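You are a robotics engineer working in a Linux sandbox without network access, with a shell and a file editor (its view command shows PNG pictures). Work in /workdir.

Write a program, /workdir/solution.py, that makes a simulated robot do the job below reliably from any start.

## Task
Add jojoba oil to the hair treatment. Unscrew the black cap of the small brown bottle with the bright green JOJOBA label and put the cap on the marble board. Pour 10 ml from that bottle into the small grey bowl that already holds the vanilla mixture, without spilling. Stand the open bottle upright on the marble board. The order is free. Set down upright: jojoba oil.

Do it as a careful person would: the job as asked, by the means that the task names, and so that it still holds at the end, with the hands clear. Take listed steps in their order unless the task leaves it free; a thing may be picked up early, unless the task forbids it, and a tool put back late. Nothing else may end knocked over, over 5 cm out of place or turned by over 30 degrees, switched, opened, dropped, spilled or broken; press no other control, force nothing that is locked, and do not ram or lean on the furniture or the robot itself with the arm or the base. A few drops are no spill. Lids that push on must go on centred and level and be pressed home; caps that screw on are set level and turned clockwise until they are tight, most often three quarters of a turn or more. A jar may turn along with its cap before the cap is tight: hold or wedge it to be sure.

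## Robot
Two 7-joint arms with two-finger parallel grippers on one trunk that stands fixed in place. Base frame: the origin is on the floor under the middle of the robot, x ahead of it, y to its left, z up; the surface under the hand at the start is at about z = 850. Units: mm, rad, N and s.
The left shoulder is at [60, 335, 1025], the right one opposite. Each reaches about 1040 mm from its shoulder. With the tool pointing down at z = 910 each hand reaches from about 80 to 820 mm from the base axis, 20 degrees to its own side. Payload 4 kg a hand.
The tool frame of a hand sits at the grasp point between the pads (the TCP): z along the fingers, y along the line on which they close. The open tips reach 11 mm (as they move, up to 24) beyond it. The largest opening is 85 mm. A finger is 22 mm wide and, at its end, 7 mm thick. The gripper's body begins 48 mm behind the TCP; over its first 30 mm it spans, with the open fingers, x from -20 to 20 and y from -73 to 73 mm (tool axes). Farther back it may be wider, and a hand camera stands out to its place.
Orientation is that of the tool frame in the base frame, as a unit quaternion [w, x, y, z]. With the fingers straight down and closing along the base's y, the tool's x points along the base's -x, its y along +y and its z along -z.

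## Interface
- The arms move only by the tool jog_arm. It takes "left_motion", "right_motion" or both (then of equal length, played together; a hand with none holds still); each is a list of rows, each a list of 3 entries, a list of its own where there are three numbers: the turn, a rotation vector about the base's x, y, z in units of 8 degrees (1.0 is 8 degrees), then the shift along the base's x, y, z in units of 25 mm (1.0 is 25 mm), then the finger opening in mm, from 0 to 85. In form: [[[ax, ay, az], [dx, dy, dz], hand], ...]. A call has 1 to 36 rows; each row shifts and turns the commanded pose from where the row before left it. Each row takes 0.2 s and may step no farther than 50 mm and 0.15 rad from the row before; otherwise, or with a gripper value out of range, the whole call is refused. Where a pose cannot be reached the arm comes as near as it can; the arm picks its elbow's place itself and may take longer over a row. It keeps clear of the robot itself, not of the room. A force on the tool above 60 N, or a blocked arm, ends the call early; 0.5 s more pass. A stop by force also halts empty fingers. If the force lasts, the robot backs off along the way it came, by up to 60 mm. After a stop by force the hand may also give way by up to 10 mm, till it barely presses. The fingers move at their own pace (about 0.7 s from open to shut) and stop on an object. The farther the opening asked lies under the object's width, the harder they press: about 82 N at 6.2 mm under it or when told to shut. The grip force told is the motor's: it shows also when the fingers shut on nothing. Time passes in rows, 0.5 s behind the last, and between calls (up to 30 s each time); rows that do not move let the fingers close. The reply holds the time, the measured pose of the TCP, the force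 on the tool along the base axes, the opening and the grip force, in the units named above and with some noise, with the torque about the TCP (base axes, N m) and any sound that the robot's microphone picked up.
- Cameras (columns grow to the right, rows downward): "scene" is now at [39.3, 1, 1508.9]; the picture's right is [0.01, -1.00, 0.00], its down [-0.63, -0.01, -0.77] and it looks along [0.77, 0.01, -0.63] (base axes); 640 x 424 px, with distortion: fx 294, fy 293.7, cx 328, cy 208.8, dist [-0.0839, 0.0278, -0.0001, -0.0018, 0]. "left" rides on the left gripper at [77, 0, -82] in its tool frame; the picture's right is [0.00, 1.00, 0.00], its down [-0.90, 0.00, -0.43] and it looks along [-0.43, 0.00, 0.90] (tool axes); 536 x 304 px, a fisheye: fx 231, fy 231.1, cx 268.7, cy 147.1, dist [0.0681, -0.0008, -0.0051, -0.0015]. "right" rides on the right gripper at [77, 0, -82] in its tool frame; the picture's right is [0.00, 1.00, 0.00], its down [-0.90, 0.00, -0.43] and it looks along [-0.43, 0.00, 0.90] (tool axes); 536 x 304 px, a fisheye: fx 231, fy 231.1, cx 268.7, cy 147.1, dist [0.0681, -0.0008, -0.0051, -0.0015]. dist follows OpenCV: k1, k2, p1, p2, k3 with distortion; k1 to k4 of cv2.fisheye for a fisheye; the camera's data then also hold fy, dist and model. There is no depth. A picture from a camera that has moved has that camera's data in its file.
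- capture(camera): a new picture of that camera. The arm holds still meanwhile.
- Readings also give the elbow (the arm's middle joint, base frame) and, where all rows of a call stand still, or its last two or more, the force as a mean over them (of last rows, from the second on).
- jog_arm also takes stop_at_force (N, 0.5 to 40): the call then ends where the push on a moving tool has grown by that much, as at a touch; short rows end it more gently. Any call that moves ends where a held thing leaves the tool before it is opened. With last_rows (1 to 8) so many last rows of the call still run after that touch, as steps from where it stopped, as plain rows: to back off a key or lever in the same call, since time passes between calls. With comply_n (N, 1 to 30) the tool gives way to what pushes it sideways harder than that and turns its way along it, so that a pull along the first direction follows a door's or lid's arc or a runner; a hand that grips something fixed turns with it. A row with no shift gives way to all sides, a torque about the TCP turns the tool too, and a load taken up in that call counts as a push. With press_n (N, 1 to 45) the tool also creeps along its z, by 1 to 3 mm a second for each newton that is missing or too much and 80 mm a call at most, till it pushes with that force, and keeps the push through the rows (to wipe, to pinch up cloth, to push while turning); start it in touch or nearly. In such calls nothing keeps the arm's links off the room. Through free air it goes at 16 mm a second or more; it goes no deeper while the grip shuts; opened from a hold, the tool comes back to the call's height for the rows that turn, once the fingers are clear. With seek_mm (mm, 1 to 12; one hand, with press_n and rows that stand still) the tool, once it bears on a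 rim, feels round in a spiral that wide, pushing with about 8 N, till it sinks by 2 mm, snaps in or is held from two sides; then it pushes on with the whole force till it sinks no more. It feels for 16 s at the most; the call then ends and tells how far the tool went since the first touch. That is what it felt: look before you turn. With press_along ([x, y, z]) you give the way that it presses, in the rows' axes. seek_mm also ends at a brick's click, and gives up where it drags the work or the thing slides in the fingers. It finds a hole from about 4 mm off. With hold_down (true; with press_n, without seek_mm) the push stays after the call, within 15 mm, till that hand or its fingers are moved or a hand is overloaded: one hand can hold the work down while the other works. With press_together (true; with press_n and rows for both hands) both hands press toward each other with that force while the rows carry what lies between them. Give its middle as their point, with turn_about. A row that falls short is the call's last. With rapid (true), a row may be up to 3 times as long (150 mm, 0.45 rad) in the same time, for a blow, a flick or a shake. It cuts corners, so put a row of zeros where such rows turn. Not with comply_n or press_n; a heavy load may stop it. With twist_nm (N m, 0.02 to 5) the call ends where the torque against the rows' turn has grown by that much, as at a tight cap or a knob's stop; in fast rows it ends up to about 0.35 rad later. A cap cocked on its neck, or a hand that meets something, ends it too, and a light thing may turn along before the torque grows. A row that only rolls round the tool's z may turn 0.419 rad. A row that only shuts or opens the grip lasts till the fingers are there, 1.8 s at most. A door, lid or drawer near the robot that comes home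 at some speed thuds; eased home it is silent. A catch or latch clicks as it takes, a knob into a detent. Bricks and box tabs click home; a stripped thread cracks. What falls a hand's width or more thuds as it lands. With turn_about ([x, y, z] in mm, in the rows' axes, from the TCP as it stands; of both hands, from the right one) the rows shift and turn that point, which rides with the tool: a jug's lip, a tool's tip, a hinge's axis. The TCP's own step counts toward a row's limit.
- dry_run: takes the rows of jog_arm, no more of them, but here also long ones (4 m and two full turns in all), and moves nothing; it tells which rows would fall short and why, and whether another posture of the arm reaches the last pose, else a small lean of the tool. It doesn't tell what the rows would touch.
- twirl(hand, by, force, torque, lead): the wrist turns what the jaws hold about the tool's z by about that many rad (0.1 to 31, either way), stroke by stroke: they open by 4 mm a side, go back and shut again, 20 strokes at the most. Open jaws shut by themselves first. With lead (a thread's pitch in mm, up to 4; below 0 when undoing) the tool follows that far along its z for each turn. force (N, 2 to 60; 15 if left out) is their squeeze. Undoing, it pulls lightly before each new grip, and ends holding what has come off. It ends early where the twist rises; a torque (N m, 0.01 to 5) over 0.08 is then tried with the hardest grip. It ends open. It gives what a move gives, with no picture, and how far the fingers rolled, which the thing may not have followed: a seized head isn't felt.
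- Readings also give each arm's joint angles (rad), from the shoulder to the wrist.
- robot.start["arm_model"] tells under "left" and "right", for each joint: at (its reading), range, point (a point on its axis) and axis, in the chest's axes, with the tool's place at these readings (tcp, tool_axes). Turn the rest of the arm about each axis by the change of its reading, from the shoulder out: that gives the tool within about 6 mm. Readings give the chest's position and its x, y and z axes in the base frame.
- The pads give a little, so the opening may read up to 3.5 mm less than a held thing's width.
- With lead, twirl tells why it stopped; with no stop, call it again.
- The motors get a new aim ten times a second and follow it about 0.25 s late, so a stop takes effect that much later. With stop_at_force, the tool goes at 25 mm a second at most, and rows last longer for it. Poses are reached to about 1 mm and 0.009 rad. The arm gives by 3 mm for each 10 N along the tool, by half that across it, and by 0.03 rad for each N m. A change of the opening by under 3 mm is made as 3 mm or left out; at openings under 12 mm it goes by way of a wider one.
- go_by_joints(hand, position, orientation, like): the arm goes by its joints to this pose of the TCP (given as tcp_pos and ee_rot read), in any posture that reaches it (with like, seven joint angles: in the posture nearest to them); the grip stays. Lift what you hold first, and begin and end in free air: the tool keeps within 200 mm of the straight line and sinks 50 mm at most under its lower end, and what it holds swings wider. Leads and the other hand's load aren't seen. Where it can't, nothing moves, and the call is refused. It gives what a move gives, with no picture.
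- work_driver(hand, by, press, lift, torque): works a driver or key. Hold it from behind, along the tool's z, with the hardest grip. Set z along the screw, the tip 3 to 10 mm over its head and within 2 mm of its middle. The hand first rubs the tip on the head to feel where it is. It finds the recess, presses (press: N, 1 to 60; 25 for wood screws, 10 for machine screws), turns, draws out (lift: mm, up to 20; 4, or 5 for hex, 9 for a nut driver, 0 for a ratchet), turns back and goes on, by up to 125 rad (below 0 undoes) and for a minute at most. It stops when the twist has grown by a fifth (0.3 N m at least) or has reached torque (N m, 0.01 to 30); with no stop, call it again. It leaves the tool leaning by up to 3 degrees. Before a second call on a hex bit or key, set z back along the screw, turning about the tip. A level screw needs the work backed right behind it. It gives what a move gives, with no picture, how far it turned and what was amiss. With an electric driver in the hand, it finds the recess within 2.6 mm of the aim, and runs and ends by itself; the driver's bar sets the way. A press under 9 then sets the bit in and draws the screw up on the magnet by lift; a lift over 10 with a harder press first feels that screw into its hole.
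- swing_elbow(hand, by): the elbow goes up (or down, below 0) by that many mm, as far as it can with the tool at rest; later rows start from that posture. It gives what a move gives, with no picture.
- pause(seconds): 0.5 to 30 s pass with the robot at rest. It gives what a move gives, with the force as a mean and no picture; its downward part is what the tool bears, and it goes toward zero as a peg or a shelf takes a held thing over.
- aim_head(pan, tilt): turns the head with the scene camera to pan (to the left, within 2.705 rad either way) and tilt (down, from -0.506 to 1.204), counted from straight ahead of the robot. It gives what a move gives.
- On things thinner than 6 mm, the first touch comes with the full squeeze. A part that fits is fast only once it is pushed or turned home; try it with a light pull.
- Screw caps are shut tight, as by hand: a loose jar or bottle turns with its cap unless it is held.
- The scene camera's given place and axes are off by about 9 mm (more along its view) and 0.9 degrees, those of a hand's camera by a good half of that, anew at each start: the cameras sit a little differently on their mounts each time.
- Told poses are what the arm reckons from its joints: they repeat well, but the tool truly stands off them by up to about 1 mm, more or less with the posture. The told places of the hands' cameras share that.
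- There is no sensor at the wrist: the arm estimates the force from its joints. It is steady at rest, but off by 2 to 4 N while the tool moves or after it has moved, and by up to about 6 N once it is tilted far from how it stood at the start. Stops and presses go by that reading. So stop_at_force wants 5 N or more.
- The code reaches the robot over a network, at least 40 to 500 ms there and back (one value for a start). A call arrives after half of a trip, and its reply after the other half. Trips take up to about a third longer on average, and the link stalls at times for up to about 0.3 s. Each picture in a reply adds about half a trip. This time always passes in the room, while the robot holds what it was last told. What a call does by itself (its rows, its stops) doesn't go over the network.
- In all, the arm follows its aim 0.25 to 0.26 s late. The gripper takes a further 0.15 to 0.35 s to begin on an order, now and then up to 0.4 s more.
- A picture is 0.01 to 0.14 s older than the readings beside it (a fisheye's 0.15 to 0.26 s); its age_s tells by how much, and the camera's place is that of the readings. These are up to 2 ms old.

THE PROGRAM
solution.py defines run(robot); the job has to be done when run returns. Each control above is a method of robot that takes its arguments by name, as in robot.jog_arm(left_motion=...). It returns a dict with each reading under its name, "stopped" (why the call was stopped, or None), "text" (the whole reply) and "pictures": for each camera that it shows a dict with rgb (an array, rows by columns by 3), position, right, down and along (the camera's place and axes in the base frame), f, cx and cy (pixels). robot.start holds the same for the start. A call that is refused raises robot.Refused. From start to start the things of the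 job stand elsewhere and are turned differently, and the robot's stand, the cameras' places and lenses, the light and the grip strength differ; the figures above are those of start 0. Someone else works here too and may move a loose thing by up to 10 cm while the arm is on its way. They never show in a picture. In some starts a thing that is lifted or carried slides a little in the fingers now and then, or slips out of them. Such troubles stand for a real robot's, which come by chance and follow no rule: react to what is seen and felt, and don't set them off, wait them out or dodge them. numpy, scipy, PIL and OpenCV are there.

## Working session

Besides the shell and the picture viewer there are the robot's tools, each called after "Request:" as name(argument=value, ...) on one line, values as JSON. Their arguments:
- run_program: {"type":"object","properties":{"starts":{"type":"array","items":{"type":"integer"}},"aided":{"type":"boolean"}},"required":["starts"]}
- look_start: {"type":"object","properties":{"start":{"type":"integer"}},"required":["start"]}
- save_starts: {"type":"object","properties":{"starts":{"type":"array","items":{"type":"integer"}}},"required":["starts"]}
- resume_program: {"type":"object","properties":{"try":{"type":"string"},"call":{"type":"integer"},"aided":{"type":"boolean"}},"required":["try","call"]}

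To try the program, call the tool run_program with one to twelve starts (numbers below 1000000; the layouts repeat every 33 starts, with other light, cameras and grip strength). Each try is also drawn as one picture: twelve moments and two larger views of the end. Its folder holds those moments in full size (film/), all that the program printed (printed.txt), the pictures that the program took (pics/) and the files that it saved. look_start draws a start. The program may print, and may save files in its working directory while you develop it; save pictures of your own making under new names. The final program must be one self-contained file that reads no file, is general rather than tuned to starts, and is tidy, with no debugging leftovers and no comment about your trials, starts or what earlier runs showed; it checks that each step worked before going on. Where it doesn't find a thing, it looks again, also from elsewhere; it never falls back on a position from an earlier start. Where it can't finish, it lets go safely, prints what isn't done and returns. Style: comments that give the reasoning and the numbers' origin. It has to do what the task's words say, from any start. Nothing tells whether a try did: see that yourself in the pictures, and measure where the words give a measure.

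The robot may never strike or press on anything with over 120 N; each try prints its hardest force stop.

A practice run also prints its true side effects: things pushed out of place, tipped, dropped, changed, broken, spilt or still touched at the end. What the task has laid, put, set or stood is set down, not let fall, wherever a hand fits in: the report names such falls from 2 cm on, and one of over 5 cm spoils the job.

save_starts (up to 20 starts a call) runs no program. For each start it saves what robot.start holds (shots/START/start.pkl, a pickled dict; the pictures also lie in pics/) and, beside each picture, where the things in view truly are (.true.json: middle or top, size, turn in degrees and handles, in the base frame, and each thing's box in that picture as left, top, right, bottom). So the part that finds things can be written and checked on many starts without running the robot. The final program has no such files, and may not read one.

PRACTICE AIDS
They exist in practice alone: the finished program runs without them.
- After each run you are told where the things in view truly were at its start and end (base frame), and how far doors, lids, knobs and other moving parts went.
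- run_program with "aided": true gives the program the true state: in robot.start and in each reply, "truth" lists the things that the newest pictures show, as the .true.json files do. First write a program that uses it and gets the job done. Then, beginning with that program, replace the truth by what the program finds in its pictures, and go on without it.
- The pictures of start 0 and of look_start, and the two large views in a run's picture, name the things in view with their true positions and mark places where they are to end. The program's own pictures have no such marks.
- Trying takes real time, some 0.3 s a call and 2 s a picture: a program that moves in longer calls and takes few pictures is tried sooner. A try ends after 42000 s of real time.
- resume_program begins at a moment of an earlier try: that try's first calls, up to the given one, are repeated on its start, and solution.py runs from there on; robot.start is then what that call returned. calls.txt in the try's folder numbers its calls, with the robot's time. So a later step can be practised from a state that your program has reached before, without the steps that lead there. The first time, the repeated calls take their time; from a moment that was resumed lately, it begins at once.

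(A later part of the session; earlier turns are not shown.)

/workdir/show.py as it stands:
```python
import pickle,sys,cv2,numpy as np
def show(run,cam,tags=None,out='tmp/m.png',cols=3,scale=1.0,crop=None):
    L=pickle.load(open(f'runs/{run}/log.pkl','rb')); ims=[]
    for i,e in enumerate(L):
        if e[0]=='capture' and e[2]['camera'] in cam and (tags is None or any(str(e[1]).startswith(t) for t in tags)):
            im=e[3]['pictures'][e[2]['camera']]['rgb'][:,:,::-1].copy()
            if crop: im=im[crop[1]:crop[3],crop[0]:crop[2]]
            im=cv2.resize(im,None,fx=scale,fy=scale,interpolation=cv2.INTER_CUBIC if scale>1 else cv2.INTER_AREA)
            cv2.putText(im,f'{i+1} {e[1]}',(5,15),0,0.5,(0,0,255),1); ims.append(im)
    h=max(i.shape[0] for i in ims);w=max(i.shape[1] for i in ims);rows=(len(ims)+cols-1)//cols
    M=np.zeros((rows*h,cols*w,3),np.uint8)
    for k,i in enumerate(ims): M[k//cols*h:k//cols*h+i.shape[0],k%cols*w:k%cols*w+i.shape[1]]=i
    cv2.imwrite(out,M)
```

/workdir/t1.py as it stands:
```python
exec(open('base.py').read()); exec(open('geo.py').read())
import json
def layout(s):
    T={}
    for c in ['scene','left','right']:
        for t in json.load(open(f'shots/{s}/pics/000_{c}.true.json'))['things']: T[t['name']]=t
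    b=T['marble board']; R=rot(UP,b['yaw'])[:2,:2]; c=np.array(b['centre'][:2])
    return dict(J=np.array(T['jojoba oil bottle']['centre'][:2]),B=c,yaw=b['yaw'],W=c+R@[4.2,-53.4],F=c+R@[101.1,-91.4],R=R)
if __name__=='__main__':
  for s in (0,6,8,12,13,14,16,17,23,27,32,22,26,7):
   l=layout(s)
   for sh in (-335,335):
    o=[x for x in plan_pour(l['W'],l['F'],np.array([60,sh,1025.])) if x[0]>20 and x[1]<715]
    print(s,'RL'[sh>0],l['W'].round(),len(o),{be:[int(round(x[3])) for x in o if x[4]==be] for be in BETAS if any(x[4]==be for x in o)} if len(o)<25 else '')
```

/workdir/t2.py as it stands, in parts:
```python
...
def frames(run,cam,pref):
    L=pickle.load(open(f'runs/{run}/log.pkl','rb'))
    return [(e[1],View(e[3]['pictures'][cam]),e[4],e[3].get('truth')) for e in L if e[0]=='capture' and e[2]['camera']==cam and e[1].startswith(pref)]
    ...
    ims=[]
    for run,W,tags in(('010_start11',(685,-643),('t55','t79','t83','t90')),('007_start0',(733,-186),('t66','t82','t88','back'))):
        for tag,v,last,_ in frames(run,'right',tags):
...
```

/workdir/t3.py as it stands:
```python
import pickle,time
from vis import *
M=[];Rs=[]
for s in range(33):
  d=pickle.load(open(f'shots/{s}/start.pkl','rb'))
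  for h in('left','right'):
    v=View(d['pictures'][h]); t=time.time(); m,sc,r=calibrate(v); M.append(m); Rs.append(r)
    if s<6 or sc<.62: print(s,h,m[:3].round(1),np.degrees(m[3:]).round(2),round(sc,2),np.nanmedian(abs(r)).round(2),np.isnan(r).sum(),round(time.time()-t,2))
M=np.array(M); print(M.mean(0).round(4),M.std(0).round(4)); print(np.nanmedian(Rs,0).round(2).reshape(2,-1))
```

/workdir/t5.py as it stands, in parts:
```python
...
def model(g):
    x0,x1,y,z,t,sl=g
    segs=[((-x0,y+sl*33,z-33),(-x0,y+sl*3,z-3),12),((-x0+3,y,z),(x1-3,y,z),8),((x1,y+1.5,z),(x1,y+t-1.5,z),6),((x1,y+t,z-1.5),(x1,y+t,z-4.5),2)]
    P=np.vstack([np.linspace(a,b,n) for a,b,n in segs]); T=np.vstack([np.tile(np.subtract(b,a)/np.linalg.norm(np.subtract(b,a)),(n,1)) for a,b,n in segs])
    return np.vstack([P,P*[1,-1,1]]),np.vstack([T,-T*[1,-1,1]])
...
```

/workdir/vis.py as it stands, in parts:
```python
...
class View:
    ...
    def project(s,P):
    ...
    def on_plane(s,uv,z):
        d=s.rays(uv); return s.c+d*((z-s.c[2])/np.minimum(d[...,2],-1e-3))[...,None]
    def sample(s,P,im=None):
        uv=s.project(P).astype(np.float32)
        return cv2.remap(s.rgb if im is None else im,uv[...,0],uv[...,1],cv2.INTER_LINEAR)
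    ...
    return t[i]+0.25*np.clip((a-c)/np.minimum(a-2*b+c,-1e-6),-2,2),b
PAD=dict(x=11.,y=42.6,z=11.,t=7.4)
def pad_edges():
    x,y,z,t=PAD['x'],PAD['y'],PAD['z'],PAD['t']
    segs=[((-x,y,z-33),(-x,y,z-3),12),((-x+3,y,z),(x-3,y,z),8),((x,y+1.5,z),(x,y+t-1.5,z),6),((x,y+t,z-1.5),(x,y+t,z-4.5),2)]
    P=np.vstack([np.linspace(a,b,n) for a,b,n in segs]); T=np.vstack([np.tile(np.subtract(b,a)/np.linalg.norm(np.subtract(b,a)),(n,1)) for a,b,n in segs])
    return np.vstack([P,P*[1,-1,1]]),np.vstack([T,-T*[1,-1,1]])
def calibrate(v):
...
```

```bash
cd /workdir && sed -i 's/x0,x1,y,z,t,sl=g/x0,x1,y,z,t,sl=g; y=42.6/; s/((-x0+3,y,z),(x1-3,y,z),8)/((-x0+5,y,z),(x1-3,y,z),8)/' t5.py && sed -i 's/((-x+3,y,z),(x-3,y,z),8)/((-x+6,y,z),(x-3,y,z),8)/' vis.py && sed -i '/^print(np.array(\[v\[1\]/d; /^print(np.round(\[\[\*v/d' t5.py && python3 t5.py
```

```text
59
[ 1.0448e+01  9.0030e+00  4.2600e+01  1.0806e+01  8.1550e+00 -1.0000e-03]
[ 0.3932 -0.029  -0.041  -0.      0.0012  0.0007] [2.7179 3.3054 5.3574 0.0107 0.0076 0.006 ]
[[ 0.01  0.01  0.04  0.04  0.03  0.03  0.    0.04  0.02 -0.01  0.    0.
   0.18 -0.06 -0.06 -0.02 -0.04 -0.03 -0.05  0.01  0.01  0.06  0.08 -0.02
  -0.06 -0.05  0.12 -0.03]
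 [ 0.02  0.   -0.01  0.01  0.    0.01  0.    0.04 -0.01  0.    0.03  0.
   0.21 -0.03 -0.04 -0.06  0.02  0.01  0.02  0.01  0.04  0.07  0.07 -0.04
  -0.06 -0.07  0.12 -0.11]]
0.08790845345833213
```

```bash
cd /workdir && python3 - <<'E'
import re
s=open('vis.py').read()
a=s.index("PAD=dict"); b=s.index("    P=np.vstack([np.linspace")
s=s[:a]+"""def pad_edges():
    x0,x1,y,z,t=10.45,9.0,42.6,10.8,8.15
    segs=[((-x0,y,z-33),(-x0,y,z-3),12),((-x0+6,y,z),(x1-3,y,z),8),((x1,y+1.5,z),(x1,y+t-1.5,z),6),((x1,y+t,z-1.5),(x1,y+t,z-4.5),2)]
"""+s[b:]
open('vis.py','w').write(s)
E
python3 t3.py | tail -24; python3 -c "
from show import show
show('010_start11',['right'],['upright','high','t55','t70','t79','t81','t83','t86','t90','t94','t98','back'],cols=3)"
```

```text
0 left [ 5.1 -3.4  3. ] [0.17 0.18 0.41] 0.69 0.1 1 0.16
0 right [1.8 5.  9.3] [-0.1  -0.14  0.09] 0.7 0.09 0 0.11
1 left [-4.1  1.7  7.1] [-0.09 -0.06 -0.06] 0.7 0.08 0 0.1
1 right [0.1 2.7 0.5] [0.43 0.02 0.24] 0.7 0.1 0 0.11
2 left [0.4 1.2 8.2] [-0.22  0.04 -0.5 ] 0.68 0.1 0 0.1
2 right [-1.  -0.8 -4.1] [0.1  0.14 0.73] 0.65 0.1 0 0.11
3 left [-3.1  2.9  1.5] [0.05 0.22 0.14] 0.7 0.07 0 0.1
3 right [-0.9 -2.8 -0.5] [ 0.33  0.14 -0.19] 0.7 0.1 0 0.11
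4 left [ 3.3 -6.3 -0.6] [ 0.03  0.25 -0.06] 0.7 0.1 0 0.1
4 right [-3.2 -1.7  4.2] [0.16 0.09 0.33] 0.7 0.09 0 0.11
5 left [2.6 4.3 1.1] [ 0.03 -0.15 -0.36] 0.67 0.07 1 0.11
5 right [-1.   4.   6.9] [ 0.16 -0.1   0.42] 0.7 0.11 0 0.11
22 right [0.5 2.3 3.4] [ 0.12 -0.03 -0.  ] 0.6 0.07 4 0.11
26 right [-0.2 -1.1  7.7] [0.05 0.11 0.18] 0.6 0.12 5 0.12
27 left [-7.2 -0.4 -1. ] [-0.04  0.25 -0.32] 0.58 0.14 9 0.11
31 left [-7.1  1.3  3.2] [-1.45  1.75 -0.69] 0.61 0.25 0 0.11
32 right [-1.2 -5.2 -9.7] [-0.01  0.31 -0.54] 0.59 0.15 3 0.1
[1.560e-01 2.850e-02 4.941e-01 3.000e-04 1.800e-03 3.000e-04] [2.7191e+00 3.2753e+00 5.8772e+00 5.7000e-03 5.1000e-03 5.8000e-03]
[[ 0.04  0.05  0.05  0.05  0.04  0.03  0.09  0.07  0.06  0.04  0.09  0.28
  -0.05 -0.04 -0.04 -0.07 -0.06 -0.06 -0.07 -0.06  0.05  0.1   0.12  0.01
  -0.    0.01  0.09  0.04]
 [-0.03 -0.03  0.    0.02  0.03  0.03  0.05  0.05  0.05  0.1   0.08  0.33
  -0.04 -0.03 -0.07 -0.01 -0.03 -0.02 -0.03 -0.02  0.08  0.1   0.09 -0.02
  -0.04 -0.01  0.11  0.06]]
```

View /workdir/tmp/m.png

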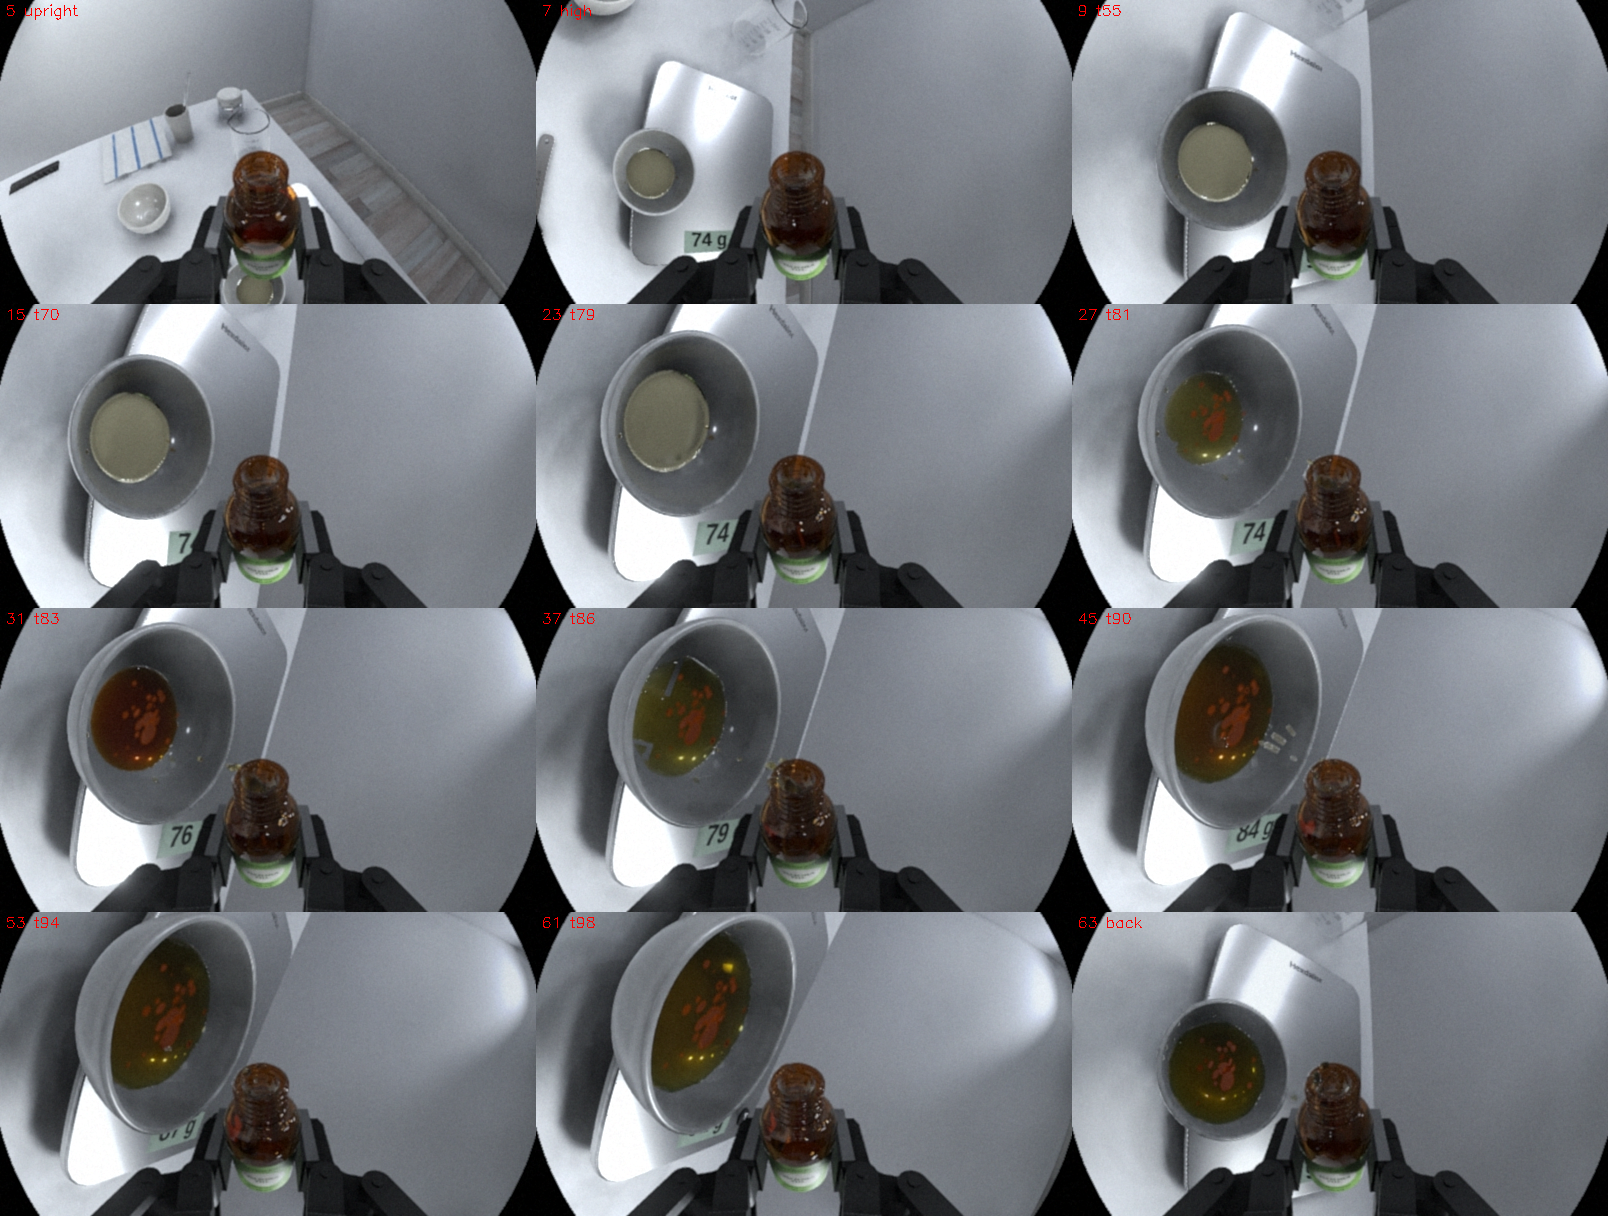

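```bash
cd /workdir && cat > t6.py <<'E'
import pickle,json
from vis import *
L=[];Rr=[];C=[];Z=[];Y=[]
for s in range(33):
    d=pickle.load(open(f'shots/{s}/start.pkl','rb')); L.append(d['left_tcp_pos']); Rr.append(d['right_tcp_pos']); C.append(list(d['chest position'])+list(d['head pan, tilt']))
    T={}
    for c in ['scene','left','right']:
        for t in json.load(open(f'shots/{s}/pics/000_{c}.true.json'))['things']: T[t['name']]=t
    Z.append([T['jojoba oil bottle']['centre'][2],T['marble board']['centre'][2]]); Y.append(T['jojoba oil bottle'].get('yaw'))
for a in (L,Rr,C,Z): print(np.min(a,0),np.max(a,0))
print(Y); print(T['jojoba oil bottle']); print(list(T))
log=pickle.load(open('runs/009_start11/log.pkl','rb'))
d=pickle.load(open('shots/11/start.pkl','rb')); m=calibrate(View(d['pictures']['right']))[0]; print(m)
ims=[]
for e in log:
    if e[0]=='capture' and e[1] in('pre','held','open'):
        v=View(e[3]['pictures']['right'],m); t=[t for t in e[3]['truth'] if t['name']=='jojoba oil bottle'][0]; print(e[1],t, v.c, v.tool_p)
        if e[1]=='pre': print(calibrate(View(e[3]['pictures']['right']))[:2])
        J=np.array(t['centre'][:2]+[850.]); im=cv2.resize((255*(v.rgb/255)**.7).astype(np.uint8)[90:304,190:340,::-1],None,fx=4,fy=4,interpolation=cv2.INTER_CUBIC)
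        a=np.linspace(0,2*np.pi,50)
        for r,z in ((17,1),(17,56),(11.25,70),(11.25,85)) if e[1]!='open' else ((17,1),(17,56),(10,82)):
            for u in v.project(J+np.c_[r*np.cos(a),r*np.sin(a),a*0+z]): cv2.circle(im,(int((u[0]-190+.5)*4),int((u[1]-90+.5)*4)),1,(0,0,255),-1)
        ims.append(im)
cv2.imwrite('tmp/m.png',np.hstack(ims))
E
python3 t6.py
```

```text
[ 322.    85.9 1114.5] [ 447.8  268.5 1223. ]
[ 302.6 -265.8 1114.8] [ 444.8  -52.7 1227.8]
[-2.0000e-01 -3.0000e-01  1.0247e+03 -5.7100e-01  5.9200e-01] [2.000e-01 2.000e-01 1.025e+03 4.280e-01 1.058e+00]
[891. 859.] [891. 859.]
[-90.0, -90.0, -90.0, -90.0, -90.0, -90.0, -90.0, -90.0, -90.0, -90.0, -90.0, -90.0, -90.0, -90.0, -90.0, -90.0, -90.0, -90.0, -90.0, -90.0, -90.0, -90.0, -90.0, -90.0, -90.0, -90.0, -90.0, -90.0, -90.0, -90.0, -90.0, -90.0, -90.0]
{'name': 'jojoba oil bottle', 'centre': [500.0, 130.0, 891.0], 'size': [34.0, 34.0, 82.0], 'yaw': -90.0, 'tilt': 0, 'foot_top_z': [850.0, 932.0], 'box': [409, 131, 442, 161]}
['jojoba oil bottle', 'marble board', 'small mixing bowl', 'funnel', 'bottle cap', 'cobalt dropper bottle', 'right bulb wall of the blue bottle', 'tablespoon measure', 'dropper', 'vanilla extract bottle', 'left table drawer']
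[ 2.76962642e+00 -8.19591380e+00  5.30056917e+00  1.31501523e-02
 -1.22529084e-03 -5.24842799e-03]
pre {'name': 'jojoba oil bottle', 'centre': [500.0, 130.0, 891.0], 'size': [34.0, 34.0, 82.0], 'yaw': -90.0, 'tilt': 0, 'foot_top_z': [850.0, 932.0]} [ 381.15437798  126.92694818 1009.29078443] [422.64047624 129.83064473 907.05915386]
(array([ 2.86061498e+00, -8.22162782e+00,  5.32468778e+00,  1.28389258e-02,
       -1.77926921e-03, -5.14532127e-03]), np.float32(0.6833025))
held {'name': 'jojoba oil bottle', 'centre': [500.0, 130.0, 891.0], 'size': [34.0, 34.0, 82.0], 'yaw': -90.0, 'tilt': 0, 'foot_top_z': [850.0, 932.0]} [451.15636701 127.03109515 989.88732457] [492.58393188 129.87455678 887.62996886]
open {'name': 'jojoba oil bottle', 'centre': [500.0, 131.0, 894.0], 'size': [34.0, 34.0, 82.0], 'yaw': -90.0, 'tilt': 0, 'foot_top_z': [854.0, 935.0]} [451.15778954 128.03128666 993.28189081] [492.54152361 130.93839739 891.00808011]
```

View /workdir/tmp/m.png

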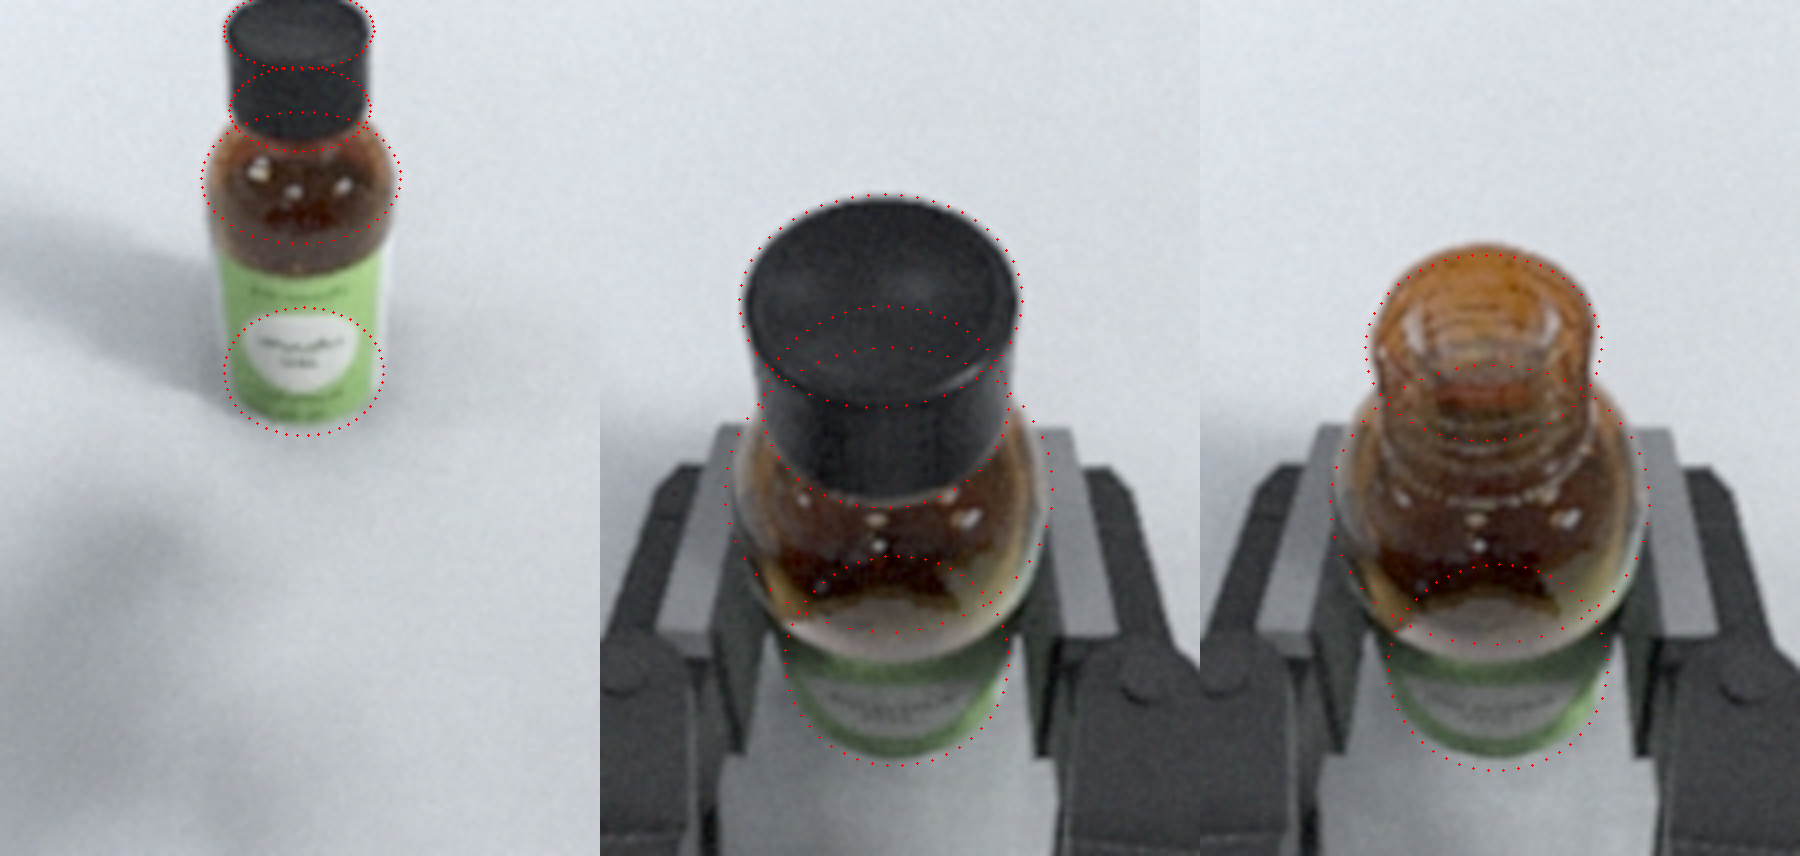

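```bash
cd /workdir && cat > dv.py <<'E'
import pickle,numpy as np,cv2,functools
from vis import *
@functools.lru_cache(None)
def mount(s,h): return calibrate(View(pickle.load(open(f'shots/{s}/start.pkl','rb'))['pictures'][h]))[0]
def frames(run,cam,pref=''):
    L=pickle.load(open(f'runs/{run}/log.pkl','rb')); s=int(run.split('start')[1])
    return [(e[1],View(e[3]['pictures'][cam],mount(s,cam)),e[4],e[3].get('truth')) for e in L if e[0]=='capture' and e[2]['camera']==cam and e[1].startswith(pref)]
def grid(c,z,half,step):
    a=np.arange(-half,half+step/2,step); X,Y=np.meshgrid(-a,-a,indexing='ij')
    return np.stack([X+c[0],Y+c[1],np.full_like(X,z)],-1)
def tr(T,n): return [t for t in T if t['name']==n]
E
cat > t7.py <<'E'
from dv import *
ims=[]
for run,W,tags in(('010_start11',(685,-643),('t55','t79','t83','t90')),('007_start0',(733,-186),('t66','t82','t88','back'))):
    for tag,v,last,T in frames(run,'right',tags):
        b=tr(T,'small mixing bowl'); print(tag,b)
        im=v.sample(grid(W,904,48,0.2))[:,:,::-1].copy()
        for a in np.linspace(0,6.28,40): cv2.circle(im,(int(240+36.5/.2*np.cos(a)),int(240+36.5/.2*np.sin(a))),1,(0,0,255),-1)
        cv2.putText(im,tag,(5,15),0,.5,(0,0,255)); ims.append(im)
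cv2.imwrite('tmp/m.png',np.vstack([np.hstack(ims[:4]),np.hstack(ims[4:])]))
for run in ('003_start13','008_start17','009_start11','004_start0'):
    L=pickle.load(open(f'runs/{run}/log.pkl','rb')); print(run,[(e[1],e[2]['camera']) for e in L if e[0]=='capture'])
E
python3 t7.py
```

```text
t55 [{'name': 'small mixing bowl', 'centre': [685.0, -643.0, 886.0], 'size': [75.0, 73.0, 36.0], 'yaw': -21.0, 'tilt': 0, 'foot_top_z': [868.0, 904.0]}]
t79 [{'name': 'small mixing bowl', 'centre': [685.0, -643.0, 886.0], 'size': [75.0, 73.0, 36.0], 'yaw': -21.0, 'tilt': 0, 'foot_top_z': [868.0, 904.0]}]
t83 [{'name': 'small mixing bowl', 'centre': [685.0, -643.0, 886.0], 'size': [75.0, 73.0, 36.0], 'yaw': -21.0, 'tilt': 0, 'foot_top_z': [868.0, 904.0]}]
t90 [{'name': 'small mixing bowl', 'centre': [685.0, -643.0, 886.0], 'size': [75.0, 73.0, 36.0], 'yaw': -21.0, 'tilt': 0, 'foot_top_z': [868.0, 904.0]}]
t66 [{'name': 'small mixing bowl', 'centre': [733.0, -186.0, 886.0], 'size': [75.0, 73.0, 36.0], 'yaw': -101.0, 'tilt': 0, 'foot_top_z': [868.0, 904.0]}]
t82 [{'name': 'small mixing bowl', 'centre': [733.0, -186.0, 886.0], 'size': [75.0, 73.0, 36.0], 'yaw': -101.0, 'tilt': 0, 'foot_top_z': [868.0, 904.0]}]
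t88 [{'name': 'small mixing bowl', 'centre': [733.0, -186.0, 886.0], 'size': [75.0, 73.0, 36.0], 'yaw': -101.0, 'tilt': 0, 'foot_top_z': [868.0, 904.0]}]
back [{'name': 'small mixing bowl', 'centre': [733.0, -186.0, 886.0], 'size': [75.0, 73.0, 36.0], 'yaw': -101.0, 'tilt': 0, 'foot_top_z': [868.0, 904.0]}][ WARN:0@0.611] global loadsave.cpp:1063 imwrite_ Unsupported depth image for selected encoder is fallbacked to CV_8U.
Traceback (most recent call last):
  File "/workdir/t7.py", line 11, in <module>
    L=pickle.load(open(f'runs/{run}/log.pkl','rb')); print(run,[(e[1],e[2]['camera']) for e in L if e[0]=='capture'])
                  ~~~~^^^^^^^^^^^^^^^^^^^^^^^^^^^^
FileNotFoundError: [Errno 2] No such file or directory: 'runs/003_start13/log.pkl'
```

View /workdir/tmp/m.png

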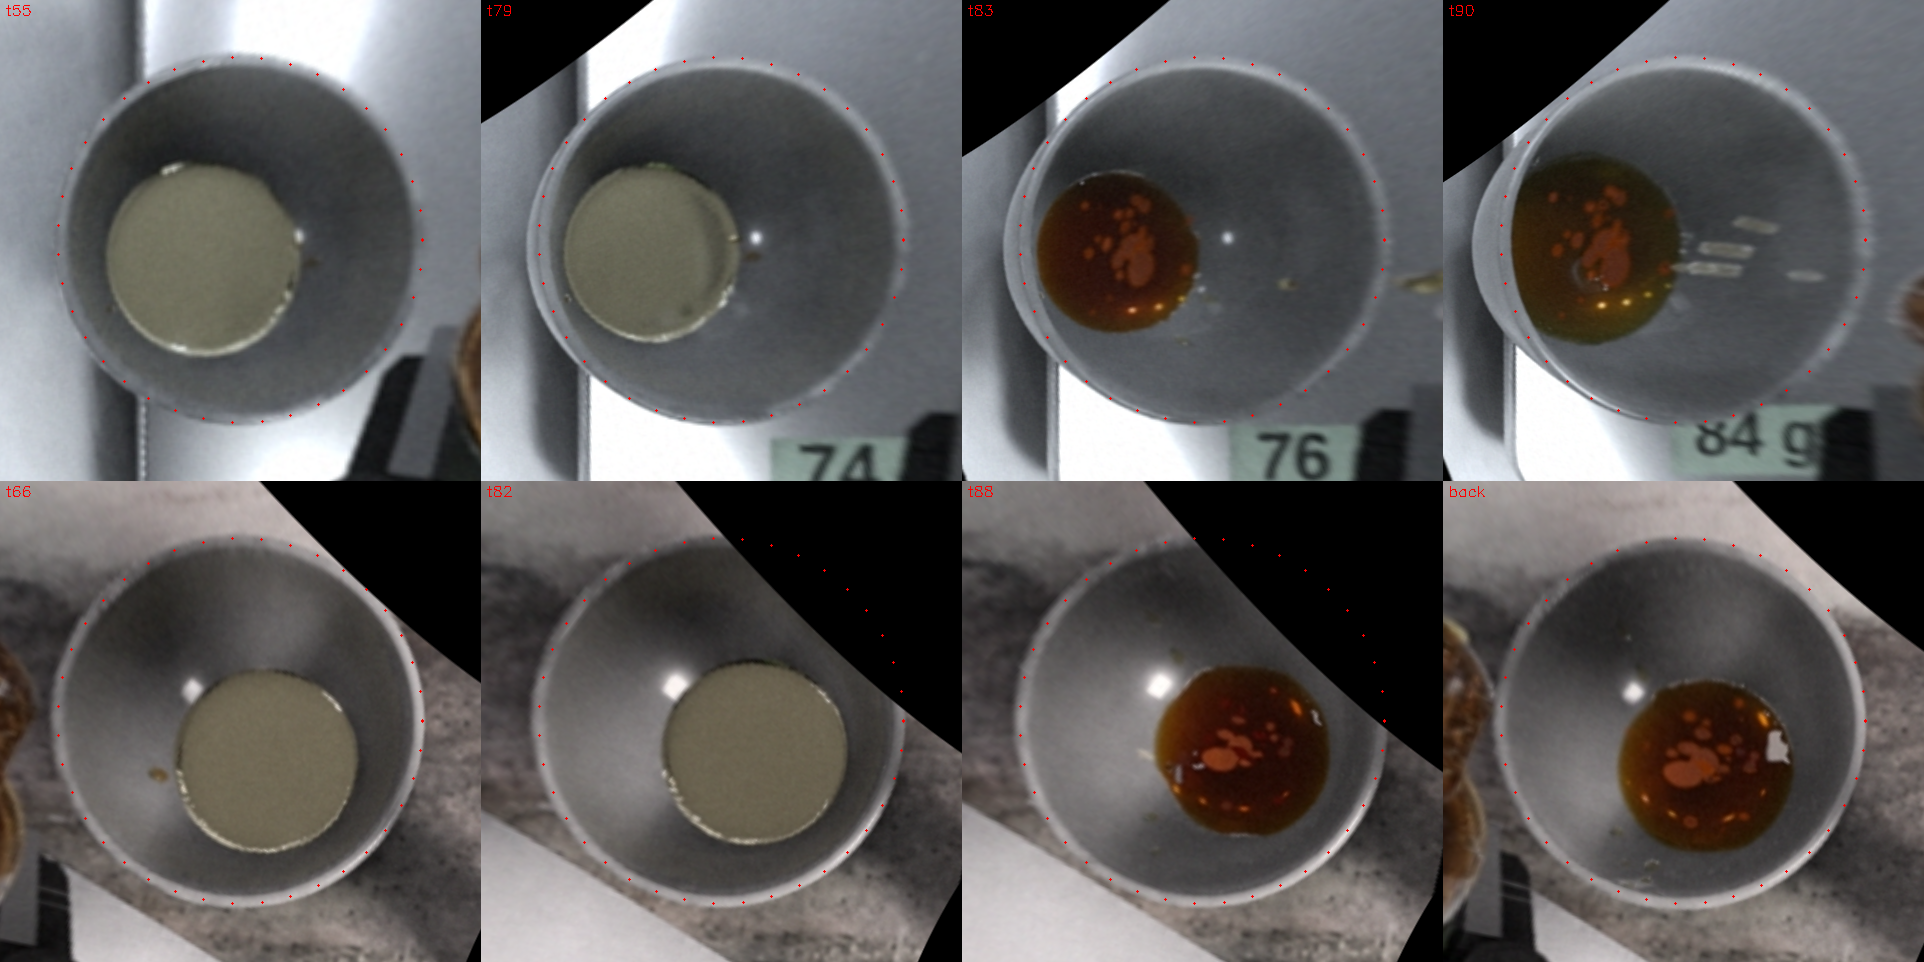

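```bash
cd /workdir && cat > t8.py <<'E'
from dv import *
def ring(c,r,z,n=72):
    a=np.linspace(0,2*np.pi,n,endpoint=False); d=np.c_[np.cos(a),np.sin(a),0*a]
    return np.array([c[0],c[1],z])+np.asarray(r,float)[...,None,None]*d,d
def radial_edges(v,im,c,r,z,reach,sig=.6):
    t=np.arange(r-reach-2,r+reach+2.01,.2); P,d=ring(c,t,z); uv=v.project(P); prof=at(im,uv)
    g=ndimage.gaussian_filter1d(prof,sig/.2,axis=0,order=1)/.2
    i=np.argmax(g[10:-10],0)+10; k=np.arange(len(d)); e=uv[i,k]
    inside=(e[:,0]>3)&(e[:,0]<532)&(e[:,1]>3)&(e[:,1]<300)
    return e,g[i,k]*inside
def circle(P,x0):
    r=least_squares(lambda x:np.hypot(P[:,0]-x[0],P[:,1]-x[1])-x[2],x0,loss='cauchy',f_scale=.4); return r.x,r.fun
def rim(v,c):
    x=np.r_[c,35.]
    for reach in(3,1.5):
        e,g=radial_edges(v,np.log(v.grey+10),x[:2],x[2],903,reach); ok=g>.04
        x,f=circle(v.on_plane(e[ok],903),x)
    return x,(abs(f)<.7).sum()
def puddle(v,c,z,r0):
    rgb=v.rgb; y=-( (rgb[...,0]+rgb[...,1])/2-rgb[...,2])
    x=np.r_[c,r0]
    for reach in(7,3,2):
        e,g=radial_edges(v,y,x[:2],x[2],z,reach); ok=(g>3)&(np.hypot(*(v.on_plane(e,903)[:,:2]-c).T)<32.5)
        x,f=circle(v.on_plane(e[ok],z),x)
    return x,e[ok][abs(f)<.8]
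if __name__=='__main__':
  for run,W in(('010_start11',(685,-643)),('007_start0',(733,-186))):
    for tag,v,last,T in frames(run,'right',('t','back','wait','high')):
        x,n=rim(v,W); p,e=puddle(v,x[:2],884,23)
        s=least_squares(lambda q:np.hypot(*(v.on_plane(e,q[0])[:,:2]-x[:2]).T)-q[1],[884,23],loss='cauchy',f_scale=.4)
        print(tag,(x-[*W,0]).round(2),n,'|',(p-[*W,0]).round(2),len(e),'| z,r',s.x.round(2),np.median(abs(s.fun)).round(2),'camh',(v.c[2]-904).round())
E
python3 t8.py; python3 -c "
from show import show
show('010_start11',['right'],['t8','t9'],cols=7,scale=1.5,crop=(100,200,260,290))"
```

```text
high [ 0.24 -1.06 34.81] 71 | [-0.67 -0.1  23.06] 66 | z,r [877.9   23.82] 0.21 camh 208.0
t55 [ 0.51 -0.54 35.07] 58 | [-0.53  1.22 22.85] 69 | z,r [878.22  23.84] 0.2 camh 113.0
t60 [ 0.34 -0.69 34.9 ] 61 | [-0.61  1.22 22.71] 70 | z,r [878.58  23.7 ] 0.21 camh 107.0
t65 [ 0.09 -0.78 34.91] 57 | [-0.75  1.36 22.66] 67 | z,r [878.61  23.7 ] 0.19 camh 100.0
t70 [ 0.33 -0.98 34.95] 59 | [-0.36  1.34 22.71] 70 | z,r [878.95  23.74] 0.21 camh 93.0
t73 [ 0.14 -1.02 34.9 ] 61 | [-0.56  1.55 22.66] 70 | z,r [878.78  23.77] 0.16 camh 90.0
t76 [ 0.15 -1.25 34.97] 62 | [-0.5   1.58 22.61] 71 | z,r [878.66  23.79] 0.2 camh 84.0
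t78 [ 0.14 -1.26 35.03] 60 | [-0.43  1.8  22.51] 71 | z,r [878.66  23.75] 0.19 camh 78.0
t79 [ 2.000e-02 -1.010e+00  3.499e+01] 62 | [-0.55  2.13 22.4 ] 64 | z,r [878.76  23.65] 0.16 camh 75.0
t80 [-3.000e-02 -9.500e-01  3.496e+01] 60 | [-0.79  3.89 19.27] 69 | z,r [876.01  20.96] 0.2 camh 71.0
t81 [-0.08 -0.9  35.  ] 60 | [-0.9   3.63 19.25] 63 | z,r [876.89  20.81] 0.24 camh 69.0
t82 [-0.3  -1.1  35.11] 57 | [-1.21  3.8  20.5 ] 50 | z,r [876.63  22.32] 0.35 camh 65.0
t83 [-0.04 -1.19 35.08] 57 | [-0.81  3.26 21.21] 55 | z,r [877.41  22.94] 0.25 camh 63.0
t84 [ 0.07 -1.21 35.16] 61 | [-0.19  3.03 21.22] 52 | z,r [878.33  22.8 ] 0.33 camh 60.0
t85 [-0.17 -1.06 35.07] 64 | [-0.73  3.84 21.31] 43 | z,r [877.58  23.07] 0.18 camh 56.0
t86 [-0.18 -0.85 34.9 ] 67 | [-0.97  2.89 22.99] 39 | z,r [878.88  24.85] 0.29 camh 54.0
t87 [-0.48 -0.94 35.01] 65 | [-0.85  1.92 24.29] 46 | z,r [880.57  25.44] 0.15 camh 52.0
t88 [-0.17 -1.32 35.17] 66 | [-0.44  1.96 25.48] 42 | z,r [880.25  26.83] 0.17 camh 51.0
t89 [-0.34 -1.38 35.1 ] 66 | [-0.44  0.73 25.82] 46 | z,r [881.66  26.7 ] 0.19 camh 50.0
t90 [-0.16 -1.29 35.21] 65 | [-0.12  1.3  26.97] 39 | z,r [881.44  27.82] 0.25 camh 48.0
t91 [-0.1  -1.12 35.02] 66 | [-0.14  1.18 27.02] 37 | z,r [881.6   27.99] 0.29 camh 47.0
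t92 [-0.23 -1.17 35.12] 63 | [-0.24  0.53 27.71] 38 | z,r [882.23  28.45] 0.31 camh 46.0
t93 [-0.32 -1.4  35.21] 66 | [-0.51 -0.22 27.89] 36 | z,r [882.76  28.53] 0.2 camh 43.0
t94 [-0.34 -1.35 35.15] 65 | [-0.36 -1.12 28.84] 36 | z,r [883.74  28.97] 0.18 camh 41.0
t95 [-0.21 -1.34 35.16] 65 | [-0.42 -2.05 28.66] 38 | z,r [884.85  28.09] 0.33 camh 41.0
t96 [-0.47 -1.67 35.15] 67 | [-4.42 -4.66 25.03] 23 | z,r [884.16  29.27] 0.35 camh 38.0
t97 [-0.37 -1.45 35.11] 63 | [-4.65 -4.05 25.23] 22 | z,r [890.4   21.93] 1.65 camh 37.0
t98 [-0.38 -0.99 34.96] 65 | [-3.41 -7.17 25.68] 27 | z,r [889.88  21.45] 1.11 camh 36.0
back [ 0.69 -0.81 34.94] 51 | [ 0.63 -0.74 29.7 ] 64 | z,r [883.69  29.75] 0.16 camh 115.0
wait [ 0.84 -1.03 34.7 ] 55 | [ 0.44 -1.01 29.7 ] 58 | z,r [883.48  29.88] 0.21 camh 114.0
wait [ 0.32 -0.9  35.07] 49 | [ 0.5  -0.96 29.71] 63 | z,r [884.4   29.62] 0.26 camh 114.0
wait [ 0.44 -0.9  34.99] 46 | [ 0.48 -1.01 29.63] 60 | z,r [884.19  29.57] 0.17 camh 114.0
t60 [ 0.67 -0.7  33.22] 17 | [-2.87 -1.15 24.52] 3 | z,r [875.25  27.36] 0.14 camh 88.0
t66 [ 0.46  0.63 35.27] 72 | [-1.43 -0.35 22.52] 72 | z,r [878.81  23.58] 0.19 camh 88.0
t70 [ 0.52  0.54 35.36] 61 | [-1.38 -0.39 22.54] 72 | z,r [878.92  23.55] 0.27 camh 88.0
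t73 [ 0.08  0.23 35.28] 56 | [-1.67 -0.78 22.51] 72 | z,r [878.95  23.52] 0.26 camh 89.0
t76 [ 0.23  0.41 35.37] 54 | [-1.6  -0.7  22.49] 71 | z,r [878.7   23.53] 0.29 camh 89.0
t78 [ 0.57  0.11 35.31] 53 | [-1.14 -0.95 22.52] 71 | z,r [879.06  23.54] 0.26 camh 89.0
t80 [-0.04 -0.19 35.25] 55 | [-1.72 -1.42 22.49] 70 | z,r [878.82  23.53] 0.26 camh 90.0
t82 [ 0.48  0.67 35.35] 54 | [-1.22 -0.51 22.51] 71 | z,r [879.02  23.53] 0.34 camh 90.0
t84 [ 0.46  0.38 35.31] 53 | [-1.59 -1.48 19.46] 58 | z,r [876.78  20.74] 0.23 camh 90.0
t86 [-0.08  0.24 35.2 ] 53 | [-1.99 -1.7  19.7 ] 60 | z,r [877.19  20.96] 0.21 camh 91.0
t88 [ 0.39  0.31 35.33] 51 | [-1.13 -1.93 21.2 ] 69 | z,r [877.27  22.52] 0.29 camh 91.0
back [3.000e-02 7.900e-01 3.514e+01] 67 | [-2.07 -0.49 21.41] 64 | z,r [877.98  22.62] 0.11 camh 88.0
```

View /workdir/tmp/m.png

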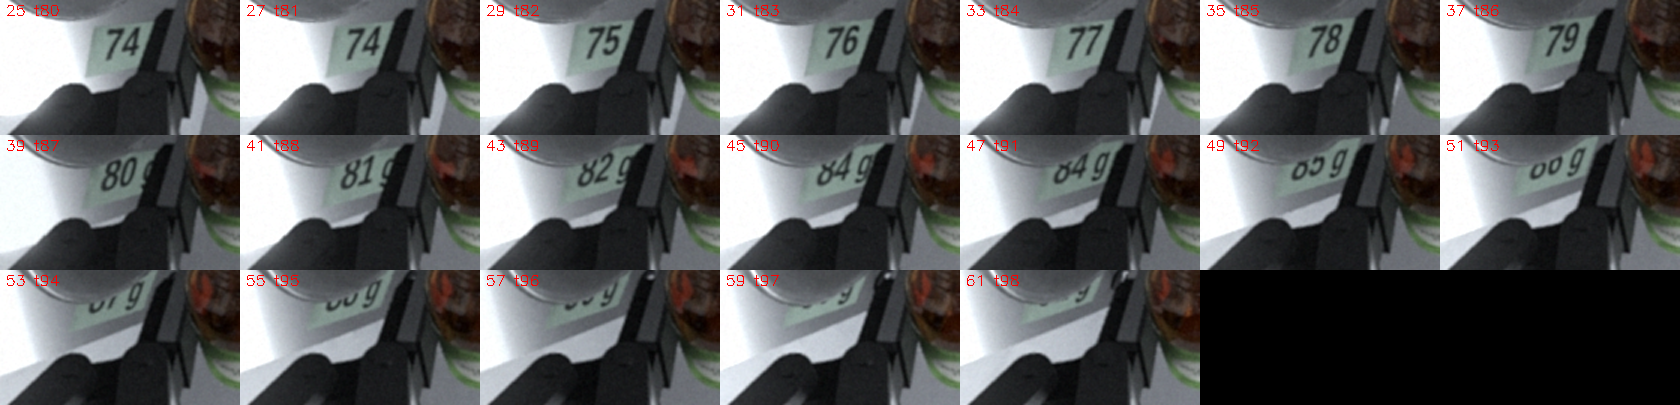

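```bash
cd /workdir && cat > t9.py <<'E'
from dv import *
import json
from t1 import layout
xs=np.arange(-260,260,1.); ys=np.arange(180,-180,-1.); X,Y=np.meshgrid(xs,ys); ims=[]
for s in range(33):
    l=layout(s); d=pickle.load(open(f'shots/{s}/start.pkl','rb'))
    for h in('left','right'):
        v=View(d['pictures'][h],mount(s,h)); P=np.dstack([np.dstack([X,Y])@l['R'].T+l['B'],X*0+868]); uv=v.project(P)
        im=v.sample(P)/np.percentile(v.grey,70); dist=np.linalg.norm(P-v.c,axis=2)
        bad=(uv[...,0]<20)|(uv[...,0]>516)|(uv[...,1]<2)|(uv[...,1]>302)|(dist>560)|((uv[...,1]>190)&(abs(uv[...,0]-268)>65))|(uv[...,1]>285)
        im[bad]=np.nan; ims.append(im)
M=np.nanmedian(ims,0); im=np.nan_to_num(M*220).clip(0,255).astype(np.uint8)[:,:,::-1]; im=cv2.resize(im,None,fx=3,fy=3,interpolation=cv2.INTER_CUBIC)
for x in range(-250,251,50): cv2.line(im,((x+260)*3,0),((x+260)*3,1080),(0,0,255),1); cv2.putText(im,str(x),((x+260)*3+2,14),0,.5,(0,0,255))
for y in range(-150,151,50): cv2.line(im,(0,(180-y)*3),(1560,(180-y)*3),(0,0,255),1); cv2.putText(im,str(y),(2,(180-y)*3-2),0,.5,(0,0,255))
cv2.imwrite('tmp/m.png',im)
E
python3 t9.py 2>&1 | tail -2
```

```text
(no output)
```

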